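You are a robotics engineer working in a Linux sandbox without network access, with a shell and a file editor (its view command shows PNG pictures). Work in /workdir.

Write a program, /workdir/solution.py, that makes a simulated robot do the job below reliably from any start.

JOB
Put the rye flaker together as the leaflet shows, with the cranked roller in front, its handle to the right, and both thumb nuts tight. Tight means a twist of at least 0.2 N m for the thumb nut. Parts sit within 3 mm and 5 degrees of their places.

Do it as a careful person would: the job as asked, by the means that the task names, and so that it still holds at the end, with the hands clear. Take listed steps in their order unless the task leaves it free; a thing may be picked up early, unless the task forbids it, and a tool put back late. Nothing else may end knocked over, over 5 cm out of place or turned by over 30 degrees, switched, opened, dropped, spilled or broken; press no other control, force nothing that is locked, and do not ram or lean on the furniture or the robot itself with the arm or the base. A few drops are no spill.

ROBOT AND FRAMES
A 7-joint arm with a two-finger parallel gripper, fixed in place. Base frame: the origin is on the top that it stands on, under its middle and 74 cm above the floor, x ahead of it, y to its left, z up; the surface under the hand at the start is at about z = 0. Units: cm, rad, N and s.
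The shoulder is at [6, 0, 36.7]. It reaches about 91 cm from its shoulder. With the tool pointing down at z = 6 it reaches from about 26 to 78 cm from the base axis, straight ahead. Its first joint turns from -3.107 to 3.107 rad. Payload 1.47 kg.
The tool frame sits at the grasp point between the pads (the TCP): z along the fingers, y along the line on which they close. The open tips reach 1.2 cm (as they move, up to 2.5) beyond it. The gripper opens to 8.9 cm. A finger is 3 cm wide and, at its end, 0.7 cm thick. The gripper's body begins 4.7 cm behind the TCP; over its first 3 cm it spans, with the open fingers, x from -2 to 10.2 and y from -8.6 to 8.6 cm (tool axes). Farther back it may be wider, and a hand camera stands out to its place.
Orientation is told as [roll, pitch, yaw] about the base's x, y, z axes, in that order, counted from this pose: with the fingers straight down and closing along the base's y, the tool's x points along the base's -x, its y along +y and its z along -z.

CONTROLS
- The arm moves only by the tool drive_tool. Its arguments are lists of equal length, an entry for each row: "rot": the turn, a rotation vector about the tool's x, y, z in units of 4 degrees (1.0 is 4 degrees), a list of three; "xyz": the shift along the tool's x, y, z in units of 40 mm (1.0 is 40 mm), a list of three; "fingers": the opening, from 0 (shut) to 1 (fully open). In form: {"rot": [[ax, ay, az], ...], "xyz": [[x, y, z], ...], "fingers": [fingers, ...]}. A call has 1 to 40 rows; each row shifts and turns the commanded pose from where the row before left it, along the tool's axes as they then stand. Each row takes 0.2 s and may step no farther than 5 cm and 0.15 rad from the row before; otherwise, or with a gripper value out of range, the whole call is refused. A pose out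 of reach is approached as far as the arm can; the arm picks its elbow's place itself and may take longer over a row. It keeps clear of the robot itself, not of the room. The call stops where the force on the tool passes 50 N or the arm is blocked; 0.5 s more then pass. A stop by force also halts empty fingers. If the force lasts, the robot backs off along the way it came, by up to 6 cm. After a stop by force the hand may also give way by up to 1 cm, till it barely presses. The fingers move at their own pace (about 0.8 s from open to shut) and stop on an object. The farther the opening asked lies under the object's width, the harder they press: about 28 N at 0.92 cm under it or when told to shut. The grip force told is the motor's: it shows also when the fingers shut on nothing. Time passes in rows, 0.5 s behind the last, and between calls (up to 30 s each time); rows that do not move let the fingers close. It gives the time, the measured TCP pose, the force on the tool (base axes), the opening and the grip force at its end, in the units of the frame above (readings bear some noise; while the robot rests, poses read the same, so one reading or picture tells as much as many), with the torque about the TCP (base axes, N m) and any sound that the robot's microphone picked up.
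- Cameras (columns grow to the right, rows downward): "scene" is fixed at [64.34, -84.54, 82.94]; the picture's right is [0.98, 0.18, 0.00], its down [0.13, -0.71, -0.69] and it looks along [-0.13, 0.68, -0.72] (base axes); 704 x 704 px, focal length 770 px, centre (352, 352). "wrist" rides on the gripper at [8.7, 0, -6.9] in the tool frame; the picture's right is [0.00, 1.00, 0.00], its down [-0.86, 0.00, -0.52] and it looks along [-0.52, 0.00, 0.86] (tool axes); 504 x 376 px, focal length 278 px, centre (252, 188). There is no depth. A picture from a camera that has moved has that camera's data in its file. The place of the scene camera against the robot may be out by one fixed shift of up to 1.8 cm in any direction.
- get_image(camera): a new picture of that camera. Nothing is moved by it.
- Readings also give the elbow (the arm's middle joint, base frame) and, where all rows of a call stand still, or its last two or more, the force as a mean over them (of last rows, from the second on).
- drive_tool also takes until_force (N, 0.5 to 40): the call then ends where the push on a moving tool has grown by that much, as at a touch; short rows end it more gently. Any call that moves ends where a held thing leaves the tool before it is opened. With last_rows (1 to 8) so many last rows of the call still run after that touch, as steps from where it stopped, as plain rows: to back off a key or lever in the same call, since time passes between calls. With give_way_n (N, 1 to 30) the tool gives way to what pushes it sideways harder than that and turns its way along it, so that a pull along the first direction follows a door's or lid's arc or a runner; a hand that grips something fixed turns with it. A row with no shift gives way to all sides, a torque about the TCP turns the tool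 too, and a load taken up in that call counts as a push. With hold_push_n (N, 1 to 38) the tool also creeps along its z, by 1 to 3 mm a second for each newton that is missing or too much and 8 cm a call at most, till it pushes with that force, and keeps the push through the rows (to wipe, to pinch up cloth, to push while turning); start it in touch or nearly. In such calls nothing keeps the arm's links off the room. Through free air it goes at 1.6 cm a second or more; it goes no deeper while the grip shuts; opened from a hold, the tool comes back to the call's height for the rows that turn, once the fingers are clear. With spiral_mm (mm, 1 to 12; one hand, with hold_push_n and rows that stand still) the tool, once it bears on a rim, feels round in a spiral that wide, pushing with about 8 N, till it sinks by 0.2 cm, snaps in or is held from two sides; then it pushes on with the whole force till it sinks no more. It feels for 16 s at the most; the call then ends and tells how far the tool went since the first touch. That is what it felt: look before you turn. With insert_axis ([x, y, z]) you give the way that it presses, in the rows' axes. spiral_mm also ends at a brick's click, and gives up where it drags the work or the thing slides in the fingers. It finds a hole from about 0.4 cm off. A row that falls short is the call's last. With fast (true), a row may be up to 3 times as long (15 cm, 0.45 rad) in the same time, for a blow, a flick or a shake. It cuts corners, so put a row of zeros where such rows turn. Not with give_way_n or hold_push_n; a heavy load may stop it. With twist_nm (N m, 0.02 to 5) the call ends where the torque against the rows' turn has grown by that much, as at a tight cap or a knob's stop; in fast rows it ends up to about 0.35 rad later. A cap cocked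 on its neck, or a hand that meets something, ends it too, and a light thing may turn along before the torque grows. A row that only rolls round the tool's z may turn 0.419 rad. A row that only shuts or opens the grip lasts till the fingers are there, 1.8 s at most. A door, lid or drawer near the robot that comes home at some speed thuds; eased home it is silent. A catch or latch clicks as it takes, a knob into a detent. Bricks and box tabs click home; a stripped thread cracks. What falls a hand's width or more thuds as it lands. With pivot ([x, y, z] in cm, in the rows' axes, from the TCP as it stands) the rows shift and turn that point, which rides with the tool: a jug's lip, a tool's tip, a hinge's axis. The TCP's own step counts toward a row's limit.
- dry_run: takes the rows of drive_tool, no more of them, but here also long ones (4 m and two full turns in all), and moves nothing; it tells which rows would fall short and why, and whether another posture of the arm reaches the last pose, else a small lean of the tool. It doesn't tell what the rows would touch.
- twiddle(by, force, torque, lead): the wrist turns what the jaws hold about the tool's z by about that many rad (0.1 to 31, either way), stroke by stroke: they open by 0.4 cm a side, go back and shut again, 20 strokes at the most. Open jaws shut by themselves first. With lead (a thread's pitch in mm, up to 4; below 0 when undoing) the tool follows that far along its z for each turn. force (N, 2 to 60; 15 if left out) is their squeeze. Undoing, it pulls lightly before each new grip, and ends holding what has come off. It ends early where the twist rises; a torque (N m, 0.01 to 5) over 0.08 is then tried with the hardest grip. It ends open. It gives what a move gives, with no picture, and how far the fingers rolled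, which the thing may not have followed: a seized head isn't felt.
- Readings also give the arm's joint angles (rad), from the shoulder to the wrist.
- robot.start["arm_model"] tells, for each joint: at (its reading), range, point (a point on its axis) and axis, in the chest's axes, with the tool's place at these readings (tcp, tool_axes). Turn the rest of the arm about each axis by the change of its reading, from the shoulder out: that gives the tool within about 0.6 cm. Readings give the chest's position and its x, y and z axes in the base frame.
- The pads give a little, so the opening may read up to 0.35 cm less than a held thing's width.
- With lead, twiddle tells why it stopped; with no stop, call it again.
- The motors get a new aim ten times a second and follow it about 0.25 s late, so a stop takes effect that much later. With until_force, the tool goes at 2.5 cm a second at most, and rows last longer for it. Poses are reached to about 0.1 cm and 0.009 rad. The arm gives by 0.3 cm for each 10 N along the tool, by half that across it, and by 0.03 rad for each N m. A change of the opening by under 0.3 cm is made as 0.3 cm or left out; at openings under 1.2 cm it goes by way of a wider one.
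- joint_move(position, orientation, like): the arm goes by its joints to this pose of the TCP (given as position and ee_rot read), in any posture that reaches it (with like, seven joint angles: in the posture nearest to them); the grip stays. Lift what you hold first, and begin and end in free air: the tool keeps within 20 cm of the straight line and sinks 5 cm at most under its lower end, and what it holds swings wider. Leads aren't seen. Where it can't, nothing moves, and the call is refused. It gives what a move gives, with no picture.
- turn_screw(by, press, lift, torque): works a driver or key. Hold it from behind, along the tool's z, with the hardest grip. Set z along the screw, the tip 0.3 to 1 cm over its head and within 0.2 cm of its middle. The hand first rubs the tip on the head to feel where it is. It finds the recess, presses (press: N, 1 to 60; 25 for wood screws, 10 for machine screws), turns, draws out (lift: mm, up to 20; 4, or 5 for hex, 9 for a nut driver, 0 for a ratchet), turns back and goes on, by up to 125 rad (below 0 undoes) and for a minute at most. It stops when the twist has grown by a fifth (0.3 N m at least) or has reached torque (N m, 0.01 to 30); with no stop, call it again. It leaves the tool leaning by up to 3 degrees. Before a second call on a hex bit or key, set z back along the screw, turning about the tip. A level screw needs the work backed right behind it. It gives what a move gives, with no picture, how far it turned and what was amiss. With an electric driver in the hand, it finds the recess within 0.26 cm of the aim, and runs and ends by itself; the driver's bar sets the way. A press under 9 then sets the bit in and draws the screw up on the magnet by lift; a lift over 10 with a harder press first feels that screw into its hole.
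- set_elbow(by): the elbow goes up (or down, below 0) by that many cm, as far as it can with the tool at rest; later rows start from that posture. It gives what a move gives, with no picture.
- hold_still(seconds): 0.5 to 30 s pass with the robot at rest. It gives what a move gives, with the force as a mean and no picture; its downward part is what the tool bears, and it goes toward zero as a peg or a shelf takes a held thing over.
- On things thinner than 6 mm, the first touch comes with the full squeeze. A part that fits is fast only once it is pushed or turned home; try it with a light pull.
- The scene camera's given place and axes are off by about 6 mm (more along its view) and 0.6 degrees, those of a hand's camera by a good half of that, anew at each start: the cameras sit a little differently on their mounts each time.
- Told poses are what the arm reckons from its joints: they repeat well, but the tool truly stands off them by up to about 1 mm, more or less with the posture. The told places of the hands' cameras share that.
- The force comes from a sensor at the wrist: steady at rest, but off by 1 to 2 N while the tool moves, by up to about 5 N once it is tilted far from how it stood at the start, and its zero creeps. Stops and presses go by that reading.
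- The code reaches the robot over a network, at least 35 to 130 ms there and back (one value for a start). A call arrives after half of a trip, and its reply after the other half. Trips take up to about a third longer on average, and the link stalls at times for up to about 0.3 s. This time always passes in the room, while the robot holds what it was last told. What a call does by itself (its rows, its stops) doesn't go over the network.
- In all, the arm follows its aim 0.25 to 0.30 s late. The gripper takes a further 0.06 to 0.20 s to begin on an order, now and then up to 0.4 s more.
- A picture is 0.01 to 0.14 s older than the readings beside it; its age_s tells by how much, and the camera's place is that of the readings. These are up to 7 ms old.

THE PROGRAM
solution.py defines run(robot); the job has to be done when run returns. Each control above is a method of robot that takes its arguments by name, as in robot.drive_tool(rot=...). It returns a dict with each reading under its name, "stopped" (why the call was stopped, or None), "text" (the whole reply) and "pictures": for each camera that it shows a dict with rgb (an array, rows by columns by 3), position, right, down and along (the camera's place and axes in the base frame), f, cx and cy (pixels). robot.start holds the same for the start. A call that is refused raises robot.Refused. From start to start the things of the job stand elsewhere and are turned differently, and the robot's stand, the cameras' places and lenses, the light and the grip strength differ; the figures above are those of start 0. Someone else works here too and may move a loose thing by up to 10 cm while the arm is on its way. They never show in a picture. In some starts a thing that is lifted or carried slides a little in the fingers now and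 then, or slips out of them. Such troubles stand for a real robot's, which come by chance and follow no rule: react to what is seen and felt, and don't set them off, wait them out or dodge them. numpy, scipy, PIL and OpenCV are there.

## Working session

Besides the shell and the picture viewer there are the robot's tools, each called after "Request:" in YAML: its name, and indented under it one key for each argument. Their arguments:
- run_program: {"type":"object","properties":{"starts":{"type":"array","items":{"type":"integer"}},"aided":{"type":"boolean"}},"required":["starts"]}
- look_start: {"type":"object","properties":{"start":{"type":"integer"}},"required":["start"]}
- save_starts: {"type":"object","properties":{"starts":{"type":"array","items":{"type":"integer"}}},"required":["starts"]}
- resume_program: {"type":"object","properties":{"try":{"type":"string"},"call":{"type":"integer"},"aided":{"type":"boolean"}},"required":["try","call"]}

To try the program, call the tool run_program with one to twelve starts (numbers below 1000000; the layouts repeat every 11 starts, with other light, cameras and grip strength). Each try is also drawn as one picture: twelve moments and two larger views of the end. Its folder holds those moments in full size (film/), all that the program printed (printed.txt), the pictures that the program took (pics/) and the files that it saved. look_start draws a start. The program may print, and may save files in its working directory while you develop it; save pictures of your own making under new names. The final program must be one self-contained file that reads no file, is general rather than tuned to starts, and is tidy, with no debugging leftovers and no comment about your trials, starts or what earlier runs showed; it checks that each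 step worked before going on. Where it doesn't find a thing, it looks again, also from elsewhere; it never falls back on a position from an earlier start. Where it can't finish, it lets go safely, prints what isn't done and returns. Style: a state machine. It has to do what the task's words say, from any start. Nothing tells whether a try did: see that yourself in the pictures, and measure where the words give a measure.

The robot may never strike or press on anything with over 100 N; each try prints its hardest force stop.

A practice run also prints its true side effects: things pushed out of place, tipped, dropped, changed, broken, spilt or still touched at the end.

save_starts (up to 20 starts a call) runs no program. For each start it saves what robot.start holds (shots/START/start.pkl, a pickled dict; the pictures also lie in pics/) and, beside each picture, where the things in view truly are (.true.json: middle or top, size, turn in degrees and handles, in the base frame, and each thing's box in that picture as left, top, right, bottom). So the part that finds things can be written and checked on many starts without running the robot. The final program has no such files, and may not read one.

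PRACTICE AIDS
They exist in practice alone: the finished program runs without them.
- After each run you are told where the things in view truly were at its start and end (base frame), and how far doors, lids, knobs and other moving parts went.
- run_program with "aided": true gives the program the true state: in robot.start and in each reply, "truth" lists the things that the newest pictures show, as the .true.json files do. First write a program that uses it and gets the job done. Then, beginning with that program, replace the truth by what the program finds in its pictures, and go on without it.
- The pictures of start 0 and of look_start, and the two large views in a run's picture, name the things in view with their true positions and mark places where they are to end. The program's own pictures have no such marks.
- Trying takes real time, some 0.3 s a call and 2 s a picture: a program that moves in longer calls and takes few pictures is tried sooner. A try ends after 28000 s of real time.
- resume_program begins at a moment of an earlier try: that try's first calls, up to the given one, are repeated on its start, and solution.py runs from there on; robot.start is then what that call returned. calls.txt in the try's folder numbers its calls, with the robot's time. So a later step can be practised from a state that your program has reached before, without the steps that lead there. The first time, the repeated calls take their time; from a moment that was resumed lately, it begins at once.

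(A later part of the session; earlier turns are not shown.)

Request:
run_program:
  starts: [0,1,2,3,4,5,6,7,8,9,10]
  aided: true

```text
start 0: the program ran to its end; ended at 404 s after 241 calls; force stops 0; side effects: none; picture: runs/031_start0/film.png
truly, at the start (base frame, cm): flaker frame middle [47.2, -15.1, 6.9], turned -49.0 degrees; enamel catcher middle [20.9, -5.9, 1.7], turned -131.0 degrees; bronze bearing middle [38.3, -6.5, 1.5], turned 151.0 degrees; black keeper middle [36.5, 22.7, 1.3], turned -60.0 degrees; green panel middle [43.8, 0.8, 3.3], turned -43.0 degrees; bronze bearing middle [55.8, 4.8, 1.5], turned 35.0 degrees; black keeper middle [46.9, 12.9, 1.3], turned -124.0 degrees; green panel middle [47.6, 4.9, 3.3], turned -43.0 degrees; cranked roller middle [70.9, -22.4, 5.4], turned -43.0 degrees; plain roller middle [74.0, -14.8, 7.8], turned -43.0 degrees; top plate middle [61.9, -38.9, 1.1], turned 44.0 degrees; copper hopper middle [76.5, -44.4, 3.6], turned -41.0 degrees; thumb nut middle [50.2, -29.2, 0.8], turned -90.0 degrees; thumb nut middle [60.1, -24.7, 0.8], turned -52.0 degrees; cereal bowl middle [31.4, 47.0, 3.4], turned -45.0 degrees
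truly, at the end (base frame, cm): flaker frame middle [47.2, -15.1, 6.9], turned -49.0 degrees; enamel catcher middle [48.1, -14.3, 3.1], turned -48.0 degrees; bronze bearing middle [48.2, -13.8, 2.6], turned -58.0 degrees; black keeper middle [36.5, 22.7, 1.3], turned -60.0 degrees; green panel middle [43.8, 0.8, 3.3], turned -43.0 degrees; bronze bearing middle [46.0, -10.3, 7.5], turned -49.0 degrees; black keeper middle [46.9, 12.9, 1.3], turned -124.0 degrees; green panel middle [47.6, 4.9, 3.3], turned -43.0 degrees; cranked roller middle [70.9, -22.4, 5.4], turned -43.0 degrees; plain roller middle [74.0, -14.8, 7.8], turned -43.0 degrees; top plate middle [61.9, -38.9, 1.1], turned 44.0 degrees; copper hopper middle [76.5, -44.4, 3.6], turned -41.0 degrees; thumb nut middle [50.2, -29.2, 0.8], turned -90.0 degrees; thumb nut middle [60.1, -24.7, 0.8], turned -52.0 degrees; panel holder middle [45.7, 2.9, 1.1], turned -43.0 degrees; roller rest middle [71.3, -17.6, 4.0], turned -43.0 degrees
trouble: the catcher is not in the fingers as it should be
trouble: the catcher is not where it was
trouble: the bearing has left the fingers
no way to bring the bearing to its seat
not done: bearing, cranked roller, plain roller, keeper, keeper, panel, panel, plate, nut, nut, hopper

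start 1: the program ran to its end; ended at 1701 s after 872 calls; force stops 0; side effects: none; picture: runs/031_start1/film.png
truly, at the start (base frame, cm): flaker frame middle [46.4, -15.0, 6.9], turned 87.0 degrees; enamel catcher middle [81.6, -23.9, 1.7], turned 49.0 degrees; bronze bearing middle [64.4, -5.8, 1.5], turned -8.0 degrees; black keeper middle [52.9, -37.6, 1.3], turned -85.0 degrees; green panel middle [59.4, -25.5, 3.3], turned -180.0 degrees; bronze bearing middle [74.1, -7.5, 1.5], turned 2.0 degrees; black keeper middle [49.6, -1.4, 1.3], turned 121.0 degrees; green panel middle [59.5, -31.0, 3.3], turned -180.0 degrees; cranked roller middle [19.8, -27.6, 5.4], turned 173.0 degrees; plain roller middle [21.8, -35.6, 7.8], turned 173.0 degrees; top plate middle [23.7, -5.8, 1.1], turned -55.0 degrees; copper hopper middle [1.8, -25.0, 3.6], turned -24.0 degrees; thumb nut middle [40.6, -31.0, 0.8], turned 97.0 degrees; thumb nut middle [31.0, -17.6, 0.8], turned -21.0 degrees; roller rest middle [22.3, -31.8, 4.0], turned 173.0 degrees; panel holder middle [59.5, -28.2, 1.1], turned -180.0 degrees
truly, at the end (base frame, cm): flaker frame middle [46.4, -15.0, 6.9], turned 87.0 degrees; enamel catcher middle [45.2, -14.9, 3.1], turned 86.0 degrees; black keeper middle [44.4, -10.4, 10.3], turned -93.0 degrees; green panel middle [49.1, -15.1, 8.8], turned 87.0 degrees; bronze bearing middle [44.4, -10.5, 7.5], turned -93.0 degrees; cranked roller middle [46.4, -12.0, 6.1], turned 87.0 degrees; plain roller middle [42.2, -14.7, 8.5], turned 87.0 degrees; top plate middle [44.1, -14.9, 12.7], turned -93.0 degrees; copper hopper middle [44.2, -14.9, 16.0], turned -93.0 degrees; thumb nut middle [48.9, -19.7, 13.2], turned 165.0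 degrees; thumb nut middle [39.3, -10.1, 13.2], turned 80.0 degrees; panel holder middle [59.5, -28.2, 1.1], turned -179.0 degrees; roller rest middle [22.0, -32.2, 4.0], turned 173.0 degrees; leaflet middle [42.1, -51.2, 13.3], turned 180.0 degrees
trouble: the catcher is no longer before the fingers
trouble: the catcher is not where it was
trouble: the catcher has left the fingers
trouble: the catcher has left the fingers
trouble: the plain roller has left the fingers
trouble: the keeper has left the fingers
trouble: the panel has left the fingers
trouble: the hopper has left the fingers
trouble: the hopper has left the fingers
all dropped parts seated

start 2: the program ran to its end; ended at 592 s after 386 calls; force stops 0; side effects: none; picture: runs/031_start2/film.png
truly, at the start (base frame, cm): flaker frame middle [57.7, -0.8, 6.9], turned 152.0 degrees; enamel catcher middle [45.9, 11.7, 1.7], turned 145.0 degrees; bronze bearing middle [34.3, 25.3, 1.5], turned 140.0 degrees; black keeper middle [57.1, 34.6, 1.3], turned -134.0 degrees; green panel middle [68.3, 13.8, 3.3], turned -133.0 degrees; bronze bearing middle [48.1, 26.9, 1.5], turned -97.0 degrees; black keeper middle [56.7, 47.6, 1.3], turned 97.0 degrees; green panel middle [72.4, 10.1, 3.3], turned -133.0 degrees; cranked roller middle [37.9, -17.0, 5.4], turned -116.0 degrees; plain roller middle [46.1, -17.7, 7.8], turned -116.0 degrees; top plate middle [23.5, -1.3, 1.1], turned -20.0 degrees; copper hopper middle [24.2, -29.1, 3.6], turned -66.0 degrees; thumb nut middle [31.8, 7.7, 0.8], turned -101.0 degrees; thumb nut middle [38.2, -3.6, 0.8], turned -164.0 degrees; roller rest middle [42.6, -16.0, 4.0], turned -116.0 degrees; panel holder middle [70.4, 11.9, 1.1],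 turned -133.0 degrees
truly, at the end (base frame, cm): flaker frame middle [57.7, -0.8, 6.9], turned 152.0 degrees; enamel catcher middle [57.2, -1.8, 3.1], turned 152.0 degrees; bronze bearing middle [52.8, -0.6, 7.5], turned 152.0 degrees; black keeper middle [60.5, -4.8, 10.3], turned -28.0 degrees; green panel middle [59.0, 1.7, 8.8], turned -28.0 degrees; bronze bearing middle [60.5, -4.8, 7.5], turned -28.0 degrees; black keeper middle [52.8, -0.7, 10.3], turned -28.0 degrees; green panel middle [52.7, -12.0, 0.2], turned 153.0 degrees; cranked roller middle [54.9, 0.5, 6.1], turned 152.0 degrees; plain roller middle [55.6, -4.5, 8.5], turned 152.0 degrees; top plate middle [23.5, -1.3, 1.1], turned -20.0 degrees; copper hopper middle [24.2, -29.1, 3.6], turned -66.0 degrees; thumb nut middle [31.8, 7.7, 0.8], turned -101.0 degrees; thumb nut middle [38.2, -3.6, 0.8], turned -164.0 degrees; leaflet middle [68.8, -17.9, 13.3], turned -135.0 degrees; roller rest middle [42.3, -16.1, 4.0], turned -117.0 degrees
trouble: the catcher has left the fingers
trouble: the cranked roller has left the fingers
trouble: the keeper has left the fingers
trouble: the panel has left the fingers
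no way to bring the panel to its seat
not done: panel, plate, nut, nut, hopper

start 3: the program ran to its end; ended at 1807 s after 929 calls; force stops 0; side effects: none; picture: runs/031_start3/film.png
truly, at the start (base frame, cm): flaker frame middle [37.1, 32.2, 6.9], turned -106.0 degrees; enamel catcher middle [47.4, 64.5, 1.7], turned -14.0 degrees; bronze bearing middle [43.2, 17.4, 1.5], turned 72.0 degrees; black keeper middle [37.5, 71.9, 1.3], turned -21.0 degrees; green panel middle [24.4, 47.8, 3.3], turned -95.0 degrees; bronze bearing middle [18.6, 34.4, 1.5], turned 12.0 degrees; black keeper middle [18.8, 63.3, 1.3], turned 142.0 degrees; green panel middle [29.9, 47.2, 3.3], turned -95.0 degrees; cranked roller middle [37.9, 1.9, 5.4], turned -96.0 degrees; plain roller middle [45.8, 4.0, 7.8], turned -96.0 degrees; top plate middle [23.5, 4.8, 1.1], turned -16.0 degrees; copper hopper middle [25.0, -10.9, 3.6], turned -97.0 degrees; thumb nut middle [9.3, 31.0, 0.8], turned 142.0 degrees; thumb nut middle [28.2, 19.5, 0.8], turned 123.0 degrees; panel holder middle [27.2, 47.5, 1.1], turned -95.0 degrees; leaflet middle [60.9, 30.0, 13.3], turned -90.0 degrees
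truly, at the end (base frame, cm): flaker frame middle [37.1, 32.2, 6.9], turned -106.0 degrees; enamel catcher middle [38.3, 31.8, 3.1], turned 74.0 degrees; bronze bearing middle [40.5, 35.8, 7.5], turned -106.0 degrees; green panel middle [34.5, 32.9, 8.8], turned 74.0 degrees; black keeper middle [40.6, 35.8, 10.3], turned -106.0 degrees; cranked roller middle [36.4, 29.2, 6.1], turned -106.0 degrees; plain roller middle [41.3, 30.9, 8.5], turned -106.0 degrees; top plate middle [39.3, 31.5, 12.7], turned 74.0 degrees; copper hopper middle [39.4, 31.5, 16.0], turned -106.0 degrees; thumb nut middle [35.7, 37.3, 13.2], turned -12.0 degrees; thumb nut middle [42.9, 25.8, 13.2], turned -35.0 degrees; leaflet middle [60.9, 30.0, 13.3], turned -90.0 degrees; panel holder middle [25.6, 47.6, 1.1], turned -87.0 degrees; roller rest middle [41.9, 4.4, 4.0], turned -96.0 degrees
trouble: the catcher has left the fingers
trouble: the bearing has left the fingers
trouble: the cranked roller has left the fingers
trouble: the plain roller has left the fingers
trouble: the panel is not where it was
trouble: the panel has left the fingers
trouble: the hopper has left the fingers
trouble: the hopper has left the fingers
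trouble: the hopper is not where it was
all dropped parts seated

start 4: the program ran to its end; ended at 1522 s after 905 calls; force stops 0; side effects: gk flaker nut0 on the floor; picture: runs/031_start4/film.png
truly, at the start (base frame, cm): flaker frame middle [55.2, 2.5, 6.9], turned 49.0 degrees; enamel catcher middle [80.1, 26.3, 1.7], turned -92.0 degrees; bronze bearing middle [47.7, 30.2, 1.5], turned -154.0 degrees; black keeper middle [41.8, 25.4, 1.3], turned -161.0 degrees; green panel middle [68.9, 12.7, 3.3], turned -153.0 degrees; bronze bearing middle [58.4, 24.3, 1.5], turned 76.0 degrees; black keeper middle [73.6, 39.8, 1.3], turned -129.0 degrees; green panel middle [71.4, 7.8, 3.3], turned -153.0 degrees; cranked roller middle [39.2, -15.2, 5.4], turned -135.0 degrees; plain roller middle [46.7, -18.5, 7.8], turned -135.0 degrees; top plate middle [25.4, 10.9, 1.1], turned 124.0 degrees; copper hopper middle [20.7, -17.5, 3.6], turned -134.0 degrees; thumb nut middle [43.4, 12.1, 0.8], turned -109.0 degrees; thumb nut middle [40.4, 8.1, 0.8], turned 162.0 degrees; panel holder middle [70.1, 10.2, 1.1], turned -153.0 degrees
truly, at the end (base frame, cm): flaker frame middle [55.2, 2.5, 6.9], turned 49.0 degrees; enamel catcher middle [54.4, 3.3, 3.1], turned 49.0 degrees; bronze bearing middle [56.5, 7.3, 7.5], turned -131.0 degrees; black keeper middle [56.5, 7.3, 10.3], turned 49.0 degrees; green panel middle [49.8, 7.4, 8.8], turned -131.0 degrees; cranked roller middle [57.1, 5.0, 6.1], turned 49.0 degrees; plain roller middle [52.0, 5.4, 8.5], turned 49.0 degrees; top plate middle [53.6, 4.1, 12.7], turned 49.0 degrees; copper hopper middle [20.7, -17.5, 3.6], turned -134.0 degrees; thumb nut middle [54.4, -2.7, 13.2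], turned -159.0 degrees; leaflet middle [71.1, -14.3, 13.3], turned -133.0 degrees; roller rest middle [43.9, -15.7, 4.0], turned -136.0 degrees; panel holder middle [70.1, 10.4, 1.1], turned -152.0 degrees
trouble: the catcher has left the fingers
trouble: the bearing has left the fingers
trouble: the bearing has left the fingers
trouble: the keeper has left the fingers
trouble: the keeper has left the fingers
trouble: the panel has left the fingers
trouble: the nut has left the fingers
not found: nut
all dropped parts seated

start 5: the program ran to its end; ended at 334 s after 186 calls; force stops 0; side effects: none; picture: runs/031_start5/film.png
truly, at the start (base frame, cm): flaker frame middle [34.9, -40.6, 6.9], turned 97.0 degrees; enamel catcher middle [65.9, -51.8, 1.7], turned 65.0 degrees; bronze bearing middle [66.7, -22.0, 1.5], turned -123.0 degrees; black keeper middle [59.9, -27.8, 1.3], turned 90.0 degrees; green panel middle [52.7, -35.9, 3.3], turned -179.0 degrees; bronze bearing middle [72.9, -31.6, 1.5], turned -6.0 degrees; black keeper middle [42.4, -9.3, 1.3], turned 65.0 degrees; green panel middle [52.9, -41.4, 3.3], turned -179.0 degrees; cranked roller middle [10.5, -37.2, 5.4], turned 179.0 degrees; plain roller middle [13.4, -44.9, 7.8], turned 179.0 degrees; top plate middle [9.7, -23.8, 1.1], turned -105.0 degrees; thumb nut middle [29.6, -26.9, 0.8], turned -2.0 degrees; thumb nut middle [34.5, -28.7, 0.8], turned 173.0 degrees; panel holder middle [52.8, -38.6, 1.1], turned -179.0 degrees
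truly, at the end (base frame, cm): flaker frame middle [34.9, -40.5, 6.9], turned 97.0 degrees; enamel catcher middle [33.7, -40.7, 3.1], turned 97.0 degrees; bronze bearing middle [41.9, -48.7, 0.8], turned -93.0 degrees; black keeper middle [59.9, -27.8, 1.3], turned 90.0 degrees; green panel middle [52.7, -35.9, 3.3], turned -179.0 degrees; bronze bearing middle [72.9, -31.6, 1.5], turned -6.0 degrees; black keeper middle [42.4, -9.3, 1.3], turned 65.0 degrees; green panel middle [52.9, -41.4, 3.3], turned -179.0 degrees; cranked roller middle [10.5, -37.2, 5.4], turned 179.0 degrees; plain roller middle [13.4, -44.9, 7.8], turned 179.0 degrees; top plate middle [9.7, -23.8, 1.1], turned -105.0 degrees; copper hopper middle [0.0, -46.0, 3.6], turned -81.0 degrees; thumb nut middle [29.6, -26.9, 0.8], turned -2.0 degrees; thumb nut middle [34.5, -28.7, 0.8], turned 173.0 degrees; leaflet middle [34.5, -61.0, 13.3], turned -178.0 degrees; panel holder middle [52.8, -38.6, 1.1], turned -179.0 degrees
trouble: the bearing has left the fingers
trouble: the bearing has left the fingers
no way to bring the bearing to its seat
not done: bearing, bearing, cranked roller, plain roller, keeper, keeper, panel, panel, plate, nut, nut, hopper

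start 6: the program ran to its end; ended at 660 s after 376 calls; force stops 0; side effects: none; picture: runs/031_start6/film.png
truly, at the start (base frame, cm): flaker frame middle [38.0, -32.8, 6.9], turned -175.0 degrees; enamel catcher middle [70.1, -37.6, 1.7], turned 58.0 degrees; bronze bearing middle [33.1, -16.2, 1.5], turned -1.0 degrees; black keeper middle [32.0, -7.0, 1.3], turned 139.0 degrees; green panel middle [52.5, -32.6, 3.3], turned 180.0 degrees; bronze bearing middle [72.4, -25.7, 1.5], turned -123.0 degrees; black keeper middle [33.2, -47.5, 1.3], turned 114.0 degrees; green panel middle [52.5, -38.1, 3.3], turned 180.0 degrees; cranked roller middle [10.2, -35.6, 5.4], turned -170.0 degrees; plain roller middle [14.5, -42.7, 7.8], turned -170.0 degrees; top plate middle [14.1, -19.4, 1.1], turned 33.0 degrees; copper hopper middle [-3.8, -35.6, 3.6], turned -178.0 degrees; thumb nut middle [28.1, -19.0, 0.8], turned 79.0 degrees; thumb nut middle [24.8, -31.6, 0.8], turned -77.0 degrees
truly, at the end (base frame, cm): flaker frame middle [38.0, -32.8, 6.9], turned -175.0 degrees; enamel catcher middle [38.0, -34.1, 3.1], turned -175.0 degrees; bronze bearing middle [42.5, -34.7, 7.5], turned -175.0 degrees; black keeper middle [32.0, -7.0, 1.3], turned 139.0 degrees; green panel middle [52.5, -32.6, 3.3], turned 180.0 degrees; bronze bearing middle [33.8, -35.5, 7.5], turned 5.0 degrees; black keeper middle [33.2, -47.5, 1.3], turned 114.0 degrees; green panel middle [52.5, -38.1, 3.3], turned 180.0 degrees; cranked roller middle [10.0, -35.3, 6.1], turned -173.0 degrees; plain roller middle [14.6, -42.5, 7.8], turned -167.0 degrees; top plate middle [14.1, -19.4, 1.1], turned 33.0 degrees; copper hopper middle [-3.8, -35.6, 3.6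], turned -178.0 degrees; thumb nut middle [28.1, -19.0, 0.8], turned 79.0 degrees; thumb nut middle [24.8, -31.6, 0.8], turned -77.0 degrees; roller rest middle [13.8, -38.8, 4.0], turned -167.0 degrees; leaflet middle [38.7, -61.1, 13.3], turned -180.0 degrees
trouble: the bearing has left the fingers
trouble: the cranked roller has left the fingers
trouble: the cranked roller is not where it was
trouble: the cranked roller is not where it was
trouble: the cranked roller is not where it was
trouble: the cranked roller is not where it was
trouble: the cranked roller is not where it was
trouble: the cranked roller is not where it was
trouble: the cranked roller is not where it was
trouble: the cranked roller is not where it was
trouble: the cranked roller is not where it was
not done: cranked roller, plain roller, keeper, keeper, panel, panel, plate, nut, nut, hopper

start 7: the program ran to its end; ended at 293 s after 155 calls; force stops 0; side effects: none; picture: runs/031_start7/film.png
truly, at the start (base frame, cm): flaker frame middle [54.6, -29.5, 6.9], turned 178.0 degrees; enamel catcher middle [76.0, -28.8, 1.7], turned 100.0 degrees; bronze bearing middle [38.6, -35.7, 1.5], turned -168.0 degrees; black keeper middle [46.7, -44.8, 1.3], turned -65.0 degrees; green panel middle [70.9, -36.3, 3.3], turned 176.0 degrees; bronze bearing middle [67.4, -16.8, 1.5], turned -99.0 degrees; black keeper middle [76.4, -10.6, 1.3], turned -117.0 degrees; green panel middle [70.6, -41.8, 3.3], turned 176.0 degrees; cranked roller middle [23.6, -37.5, 5.4], turned -180.0 degrees; plain roller middle [26.7, -45.2, 7.8], turned -180.0 degrees; top plate middle [25.6, -25.7, 1.1], turned -74.0 degrees; copper hopper middle [5.7, -41.8, 3.6], turned -66.0 degrees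; thumb nut middle [45.8, -15.9, 0.8], turned 180.0 degrees; thumb nut middle [44.4, -30.4, 0.8], turned -50.0 degrees; roller rest middle [26.6, -41.3, 4.0], turned -180.0 degrees; leaflet middle [50.3, -59.5, 13.3], turned 179.0 degrees
truly, at the end (base frame, cm): flaker frame middle [54.6, -29.5, 6.9], turned 178.0 degrees; enamel catcher middle [54.6, -30.7, 3.1], turned 178.0 degrees; bronze bearing middle [38.6, -35.7, 1.5], turned -168.0 degrees; black keeper middle [46.7, -44.8, 1.3], turned -65.0 degrees; green panel middle [72.7, -39.9, 3.3], turned 156.0 degrees; bronze bearing middle [83.9, -32.6, 0.8], turned 19.0 degrees; black keeper middle [76.4, -10.6, 1.3], turned -117.0 degrees; green panel middle [70.5, -45.0, 3.3], turned 156.0 degrees; cranked roller middle [23.6, -37.5, 5.4], turned -180.0 degrees; plain roller middle [26.7, -45.2, 7.8], turned -180.0 degrees; top plate middle [25.6, -25.7, 1.1], turned -74.0 degrees; copper hopper middle [5.7, -41.8, 3.6], turned -66.0 degrees; thumb nut middle [45.8, -15.9, 0.8], turned 180.0 degrees; thumb nut middle [44.4, -30.4, 0.8], turned -50.0 degrees; panel holder middle [71.7, -42.3, 1.1], turned 156.0 degrees; leaflet middle [50.3, -59.5, 13.3], turned 179.0 degrees
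trouble: the bearing has left the fingers
no way to bring the bearing to its seat
not done: bearing, bearing, cranked roller, plain roller, keeper, keeper, panel, panel, plate, nut, nut, hopper

start 8: the program ran to its end; ended at 1723 s after 949 calls; force stops 0; side effects: none; picture: runs/031_start8/film.png
truly, at the start (base frame, cm): flaker frame middle [42.3, -33.3, 6.9], turned -165.0 degrees; enamel catcher middle [75.0, -45.5, 1.7], turned 161.0 degrees; bronze bearing middle [50.7, -12.0, 1.5], turned -128.0 degrees; black keeper middle [67.0, -30.2, 1.3], turned 125.0 degrees; green panel middle [60.4, -37.7, 3.3], turned -169.0 degrees; bronze bearing middle [61.6, -22.8, 1.5], turned -59.0 degrees; black keeper middle [56.0, -1.6, 1.3], turned 78.0 degrees; green panel middle [61.4, -43.1, 3.3], turned -169.0 degrees; cranked roller middle [15.2, -36.7, 5.4], turned -164.0 degrees; plain roller middle [20.2, -43.3, 7.8], turned -164.0 degrees; top plate middle [16.4, -17.3, 1.1], turned -108.0 degrees; copper hopper middle [-2.3, -36.4, 3.6], turned -50.0 degrees; thumb nut middle [24.5, -28.5, 0.8], turned 173.0 degrees; thumb nut middle [30.0, -37.9, 0.8], turned -158.0 degrees; panel holder middle [60.9, -40.4, 1.1], turned -169.0 degrees; roller rest middle [19.1, -39.5, 4.0], turned -164.0 degrees
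truly, at the end (base frame, cm): flaker frame middle [42.3, -33.3, 6.9], turned -165.0 degrees; enamel catcher middle [42.5, -34.5, 3.1], turned -165.0 degrees; bronze bearing middle [47.1, -34.4, 7.5], turned 14.0 degrees; black keeper middle [47.1, -34.4, 10.3], turned -165.0 degrees; cranked roller middle [39.3, -34.3, 6.1], turned -166.0 degrees; plain roller middle [43.4, -37.5, 8.5], turned -165.0 degrees; top plate middle [42.9, -35.6, 12.7], turned 14.0 degrees; copper hopper middle [42.8, -35.5, 16.0], turned 15.0 degrees; thumb nut middle [39.7, -41.6, 13.2], turned 90.0 degrees; thumb nut middle [45.9, -29.4, 13.2], turned 28.0 degrees; leaflet middle [37.7, -59.3, 13.3], turned 178.0 degrees; panel holder middle [61.0, -40.5, 1.1], turned -170.0 degrees; roller rest middle [19.1, -39.5, 4.0], turned -164.0 degrees
trouble: the catcher has left the fingers
trouble: the bearing has left the fingers
trouble: the bearing has left the fingers
trouble: the cranked roller has left the fingers
trouble: the panel has left the fingers
trouble: the panel has left the fingers
trouble: the panel has left the fingers
trouble: the nut has left the fingers
trouble: the nut has left the fingers
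trouble: the nut has left the fingers
solution.py:2483: RuntimeWarning: invalid value encountered in arccos
  return 'ERR %s %.1f tilt %.1f/%s' % (thing.T[:3, :3].T @ (mid - t['centre']), np.degrees(wrap((yaw_of(thing.T) - np.radians(t['yaw'])) * n) / n), np.degrees(np.arccos(min(1, thing.T[2, 2]))), t['tilt'])
trouble: the hopper has left the fingers
all dropped parts seated

start 9: the program ran to its end; ended at 435 s after 275 calls; force stops 0; side effects: none; picture: runs/031_start9/film.png
truly, at the start (base frame, cm): flaker frame middle [37.6, -21.7, 6.9], turned -51.0 degrees; enamel catcher middle [38.2, 18.5, 1.7], turned -133.0 degrees; bronze bearing middle [29.1, -7.9, 1.5], turned 27.0 degrees; black keeper middle [22.3, 10.6, 1.3], turned 50.0 degrees; green panel middle [48.0, 4.9, 3.3], turned -22.0 degrees; bronze bearing middle [51.6, 22.8, 1.5], turned 13.0 degrees; black keeper middle [41.9, -4.5, 1.3], turned -155.0 degrees; green panel middle [50.1, 10.0, 3.3], turned -22.0 degrees; cranked roller middle [73.1, -21.3, 5.4], turned -57.0 degrees; plain roller middle [77.9, -14.6, 7.8], turned -57.0 degrees; top plate middle [56.5, -43.1, 1.1], turned 132.0 degrees; copper hopper middle [73.1, -47.3, 3.6], turned -15.0 degrees; thumb nut middle [61.7, -33.6, 0.8], turned 161.0 degrees; thumb nut middle [50.0, -26.7, 0.8], turned -28.0 degrees; panel holder middle [49.0, 7.5, 1.1], turned -22.0 degrees
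truly, at the end (base frame, cm): flaker frame middle [37.5, -21.7, 6.9], turned -51.0 degrees; enamel catcher middle [38.5, -20.9, 3.1], turned -51.0 degrees; bronze bearing middle [42.1, -23.7, 7.5], turned -51.0 degrees; green panel middle [48.0, 4.9, 3.3], turned -22.0 degrees; bronze bearing middle [36.5, -16.9, 7.5], turned -51.0 degrees; black keeper middle [40.1, -5.4, 0.8], turned 92.0 degrees; green panel middle [50.1, 10.0, 3.3], turned -22.0 degrees; cranked roller middle [39.7, -24.0, 6.1], turned -51.0 degrees; plain roller middle [40.9, -19.0, 8.5], turned 129.0 degrees; top plate middle [56.5, -43.1, 1.1], turned 132.0 degrees; copper hopper middle [73.1, -47.3, 3.6], turned -15.0 degrees; thumb nut middle [61.7, -33.6, 0.8], turned 161.0 degrees; thumb nut middle [50.0, -26.7, 0.8], turned -28.0 degrees; panel holder middle [49.0, 7.5, 1.1], turned -22.0 degrees; roller rest middle [74.3, -16.9, 4.0], turned -56.0 degrees; leaflet middle [82.8, 1.9, 13.3], turned -46.0 degrees
trouble: the cranked roller has left the fingers
trouble: the keeper has left the fingers
trouble: a straight move fell short
trouble: no free way
trouble: no free way
trouble: no free way
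trouble: no free way
trouble: no free way
trouble: no free way
trouble: no free way
trouble: no free way
trouble: no free way
trouble: no free way
trouble: no free way
not done: keeper, keeper, panel, panel, plate, nut, nut, hopper

start 10: the program ran to its end; ended at 1624 s after 901 calls; force stops 0; side effects: gk flaker nut0 was dropped, not set down; gk flaker nut1 was dropped, not set down; gk flaker crank was dropped, not set down; picture: runs/031_start10/film.png
truly, at the start (base frame, cm): flaker frame middle [44.6, 5.8, 6.9], turned -118.0 degrees; enamel catcher middle [77.0, 31.1, 1.7], turned 106.0 degrees; bronze bearing middle [65.3, 32.1, 1.5], turned 138.0 degrees; black keeper middle [53.6, 28.5, 1.3], turned -59.0 degrees; green panel middle [55.0, 18.9, 3.3], turned -133.0 degrees; bronze bearing middle [45.6, 30.4, 1.5], turned 84.0 degrees; black keeper middle [37.9, 41.9, 1.3], turned -6.0 degrees; green panel middle [59.1, 15.1, 3.3], turned -133.0 degrees; cranked roller middle [20.0, -6.4, 5.4], turned -158.0 degrees; plain roller middle [25.6, -12.4, 7.8], turned -158.0 degrees; top plate middle [32.2, 24.2, 1.1], turned 171.0 degrees; copper hopper middle [12.6, -28.3, 3.6], turned 121.0 degrees; thumb nut middle [26.9, 10.3, 0.8], turned -169.0 degrees; thumb nut middle [34.1, -2.8, 0.8], turned -95.0 degrees
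truly, at the end (base frame, cm): flaker frame middle [44.6, 5.8, 6.9], turned -118.0 degrees; enamel catcher middle [45.6, 5.3, 3.1], turned -118.0 degrees; bronze bearing middle [44.5, 0.9, 7.5], turned 62.0 degrees; green panel middle [42.2, 7.1, 8.8], turned -118.0 degrees; bronze bearing middle [48.7, 8.6, 7.5], turned -118.0 degrees; black keeper middle [48.7, 8.7, 10.3], turned -118.0 degrees; cranked roller middle [43.4, 3.1, 6.1], turned -118.0 degrees; plain roller middle [48.4, 3.8, 8.5], turned 62.0 degrees; top plate middle [46.6, 4.7, 12.7], turned -118.0 degrees; copper hopper middle [12.6, -28.3, 3.6], turned 121.0 degrees; thumb nut middle [48.9, -1.6, 13.2], turned -102.0 degrees; thumb nut middle [44.2, 11.2, 13.2], turned 91.0 degrees; leaflet middle [60.7, -11.2, 13.3], turned -135.0 degrees; panel holder middle [57.0, 17.0, 1.1], turned -133.0 degrees; roller rest middle [23.5, -9.8, 4.0], turned -155.0 degrees
trouble: the bearing is no longer before the fingers
trouble: the bearing has left the fingers
trouble: the cranked roller has left the fingers
trouble: the cranked roller has left the fingers
trouble: the panel has left the fingers
trouble: the panel has left the fingers
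trouble: the nut has left the fingers
trouble: the nut has left the fingers
solution.py:2483: RuntimeWarning: invalid value encountered in arccos
  return 'ERR %s %.1f tilt %.1f/%s' % (thing.T[:3, :3].T @ (mid - t['centre']), np.degrees(wrap((yaw_of(thing.T) - np.radians(t['yaw'])) * n) / n), np.degrees(np.arccos(min(1, thing.T[2, 2]))), t['tilt'])
trouble: the nut has left the fingers
trouble: no free way
trouble: no free way
trouble: no free way
all dropped parts seated
```

```bash
cd /workdir; for s in 0 2 3 4 5 6 7 9 10; do echo "--- $s"; grep -nE "^!! (drop|truth|did|take)|>>>" runs/031_start$s/log.txt | grep -v "has left" | sed 's/array//g; s/np.float64//g' | cut -c1-250 | awk -v s=$s '{a[NR]=$0} END{n=(s==10?34:(s==3?0:6)); if(s==3) for(i=1;i<=6;i++)print a[i]; else {k=(s==6||s==9)?10:0; for(i=NR-n-k+1;i<=NR-k;i++) if(i>0) print a[i]}}'; done
```

```text
--- 0
301:!! truth 22 27 {(28.2, 36.9, 2.9): (1.0, 16)} known [(([28.16, 36.86,  2.94]), 17)]
312:!! take catcher w 5.6 cost 0.2 topples False propped True park False
455:!! drop bearing share 0.92 [ 50.7  -15.9   20.45] from frame [ 2.86 -0.18 20.43]
485:!! truth 42 47 {(48.2, -13.8, 2.6): (-58.0, 90), (46.0, -10.3, 7.5): (-49.0, 0)} known [(([ 48.09, -13.73,   2.87]), 126)]
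487:>>> no way to bring the bearing to its seat
492:>>> not done: bearing, cranked roller, plain roller, keeper, keeper, panel, panel, plate, nut, nut, hopper
--- 2
681:!! truth 67 72 {(60.5, -4.8, 10.3): (-28.0, 0), (62.3, 26.9, 1.3): (-28.0, 0)} known [(([62.26, 26.92,  1.24]), 0)]
690:!! take keeper w 1.6 cost 0.0 topples False propped False park False
820:!! drop panel share 0.87 [57.22 -5.66 23.95] from frame [-1.94  2.25 23.94]
962:!! truth 87 92 {(59.0, 1.7, 8.8): (-28.0, 0), (52.7, -12.0, 0.2): (153.0, 90)} known [(([ 52.73, -11.92,   0.21]), 90)]
964:>>> no way to bring the panel to its seat
969:>>> not done: panel, plate, nut, nut, hopper
--- 3
192:!! drop catcher share 0.61 [33.09 49.49 21.08] from frame [-15.5  -10.85  21.13]
222:!! truth 18 23 {(36.3, 51.9, 1.7): (-67.0, 0)} known [(([36.38, 51.96,  1.7 ]), 0)]
267:!! take catcher w 5.6 cost 0.2 topples False propped False park False
375:!! truth 35 40 {(44.4, 22.1, 3.9): (113.0, 90), (18.6, 34.4, 1.5): (12.0, 0)} known [(([18.73, 34.31,  1.49]), 0), (([44.47, 22.17,  3.79]), 90)]
396:!! take bearing w 3.0 cost 0.9 topples True propped True park True
442:!! truth 45 50 {(53.9, -13.0, 3.9): (68.0, 90), (18.6, 34.4, 1.5): (12.0, 0)} known [(([18.73, 34.31,  1.49]), 0), (([ 54.04, -12.96,   3.77]), 90)]
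--- 4
1068:!! drop panel share 0.00 [68.8  12.8  15.15] from frame [16.56 -5.74 15.16]
1119:!! truth 120 123 {(68.8, 12.7, 3.3): (-153.0, 0), (71.3, 7.8, 3.3): (-152.0, 0)} known [(([71.39,  7.98,  3.24]), 0), (([68.83, 12.83,  3.23]), 0)]
1308:!! drop nut share 0.27 [47.04  8.9  18.7 ] from frame [-0.7   8.11 18.68]
1536:>>> not found: nut
1539:!! truth 144 202 {(-17.8, 66.7, -73.0): (-78.0, 180), (40.4, 8.1, 0.8): (162.0, 0)} known [(([40.41,  8.1 ,  0.8 ]), 0)]
1633:>>> all dropped parts seated
--- 5
341:!! truth 30 37 {(33.0, -45.2, 12.3): (-83.0, 8), (72.9, -31.6, 1.5): (-6.0, 0)} known [(([ 72.95, -31.56,   1.51]), 0), (([ 33.07, -45.18,  12.28]), 9)]
350:!! take bearing w 1.6 cost 0.0 topples False propped True park False
364:!! drop bearing share 0.00 [ 32.75 -45.22  20.21] from frame [-4.47  0.41 20.19]
394:!! truth 40 45 {(41.9, -48.7, 0.8): (-93.0, 90), (72.9, -31.6, 1.5): (-6.0, 0)} known [(([ 72.95, -31.56,   1.51]), 0), (([ 41.83, -48.73,   0.81]), 90)]
396:>>> no way to bring the bearing to its seat
401:>>> not done: bearing, bearing, cranked roller, plain roller, keeper, keeper, panel, panel, plate, nut, nut, hopper
--- 6
570:!! truth 58 61 {(10.0, -35.3, 6.1): (-173.0, 10)} known [(([ 10.3 , -35.63,   5.44]), 0)]
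582:>>> trouble: the cranked roller is not where it was
614:!! truth 62 67 {(10.0, -35.3, 6.1): (-173.0, 10)} known [(([ 10.28, -35.58,   5.45]), 0)]
625:>>> trouble: the cranked roller is not where it was
657:!! truth 68 73 {(10.0, -35.3, 6.1): (-173.0, 10)} known [(([ 10.3 , -35.55,   5.46]), 0)]
668:>>> trouble: the cranked roller is not where it was
--- 7
308:!! drop bearing share 0.85 [ 60.44 -30.04  23.88] from frame [-6.   -2.03 23.85]
340:!! truth 30 35 {(38.6, -35.7, 1.5): (-168.0, 0), (83.9, -32.6, 0.8): (19.0, 90)} known [(([ 38.38, -35.61,   1.49]), 0), (([ 83.72, -32.87,   0.79]), 90)]
342:>>> no way to bring the bearing to its seat
346:>>> not done: bearing, bearing, cranked roller, plain roller, keeper, keeper, panel, panel, plate, nut, nut, hopper
--- 9
397:!! truth 34 37 {(73.0, -21.3, 5.4): (-56.0, 0)} known [(([ 72.95, -21.36,   5.51]), 0)]
542:!! drop keeper share 0.00 [41.94 -4.57 17.39] from frame [-10.56  12.04  17.3 ]
573:!! truth 52 57 {(22.3, 10.6, 1.3): (50.0, 0), (40.1, -5.4, 0.8): (92.0, 90)} known [(([22.36, 10.54,  1.22]), 0), (([40.12, -5.53,  0.8 ]), 90)]
582:>>> trouble: a straight move fell short
590:>>> trouble: no free way
597:>>> trouble: no free way
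--- 10
383:!! drop bearing share 0.00 [65.31 32.15 13.49] from frame [-32.99   3.49  13.5 ]
414:!! truth 37 42 {(66.2, 30.0, 0.8): (109.0, 90), (48.6, 8.7, 7.5): (-118.0, 0)} known [(([66.13, 30.07,  0.79]), 90)]
423:!! take bearing w 7.9 cost 4.7 topples False propped False park True
464:!! take bearing w 1.6 cost 0.0 topples False propped False park False
544:!! drop cranked roller share 0.05 [27.96 -2.3  22.61] from frame [ 15.07 -12.98  22.65]
582:!! truth 55 59 {(24.6, 12.5, 1.6): (-151.0, 79)} known [(([24.65, 12.56,  1.53]), 79)]
591:!! take cranked roller w 3.0 cost 0.3 topples False propped False park False
605:!! drop cranked roller share 0.00 [28.34 11.87 17.65] from frame [  2.45 -19.4   17.67]
634:!! truth 62 66 {(26.7, 16.3, 1.6): (-162.0, 79)} known [(([26.69, 16.34,  1.51]), 79)]
654:!! take cranked roller w 3.0 cost 0.3 topples False propped False park False
914:!! drop panel share 0.98 [42.56  7.45 24.65] from frame [-0.43 -4.79 24.69]
1000:!! truth 94 99 {(42.4, 6.3, 12.7): (61.0, 41), (59.1, 15.2, 3.3): (-133.0, 0)} known [(([58.98, 15.14,  3.27]), 0), (([42.3 ,  6.32, 12.57]), 41)]
1009:!! take panel w 0.4 cost 1.1 topples False propped True park True
1023:!! drop panel share 0.00 [43.2   8.   26.69] from frame [-1.22 -4.5  26.74]
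1109:!! truth 102 107 {(42.3, 6.3, 12.7): (62.0, 42), (59.1, 15.2, 3.3): (-133.0, 0)} known [(([58.97, 15.11,  3.26]), 0), (([42.2 ,  6.32, 12.56]), 41)]
1118:!! take panel w 0.4 cost 1.1 topples False propped True park True
1153:!! take panel w 0.4 cost 0.0 topples False propped False park False
1328:!! drop nut share 0.00 [34.09 -2.84 18.03] from frame [12.61 -7.32 18.09]
1358:!! truth 132 137 {(25.7, 17.6, 0.8): (-50.0, 0), (33.1, -3.1, 1.3): (-73.0, 90)} known [(([25.62, 17.61,  0.8 ]), 0), (([33.06, -3.07,  1.25]), 90)]
1367:!! take nut w 2.6 cost 0.5 topples False propped False park True
1383:!! drop nut share 0.39 [ 34.23 -10.34  13.34] from frame [19.15 -3.62 13.4 ]
1414:!! truth 140 145 {} known [(([25.62, 17.61,  0.8 ]), 0), (([33.5 , -2.84,  0.79]), 180)]
1424:!! take nut w 2.6 cost 0.0 topples False propped False park True
1461:!! take nut w 2.6 cost 2.4 topples False propped False park True
1510:!! take nut w 2.6 cost 0.0 topples False propped False park False
1619:!! drop nut share 0.59 [40.75  9.91 19.06] from frame [-1.84 -7.52 19.11]
1650:!! truth 163 168 {(21.5, -2.7, 1.3): (-120.0, 90), (44.2, 11.2, 13.2): (91.0, 0)} known [(([21.45, -2.71,  1.26]), 90)]
1661:!! take nut w 2.5 cost 3.6 topples False propped False park True
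1695:!! take nut w 2.6 cost 2.7 topples False propped False park True
1708:>>> trouble: no free way
1713:>>> trouble: no free way
1718:>>> trouble: no free way
1750:!! take nut w 2.6 cost 0.0 topples False propped False park False
1825:>>> all dropped parts seated
```

```bash
cd /workdir && ls && wc -l src/*.py && cat w/kinds.py && ls runs | tail -20
```

```text
build.py
pics
runs
shots
solution.py
src
start0
w
    21 src/a_head.py
   196 src/b_geom.py
   276 src/c_parts.py
   467 src/d_vision.py
   206 src/e_arm.py
   122 src/f_world.py
   428 src/g_plan.py
   163 src/h_hand.py
   211 src/i_eyes.py
   319 src/j_job.py
  2409 total
SEED=1; COUNT=5
029_start1
029_start2
029_start3
030_start41
030_start42
030_start44
030_start45
030_start46
030_start47
031_start0
031_start1
031_start10
031_start2
031_start3
031_start4
031_start5
031_start6
031_start7
031_start8
031_start9
```

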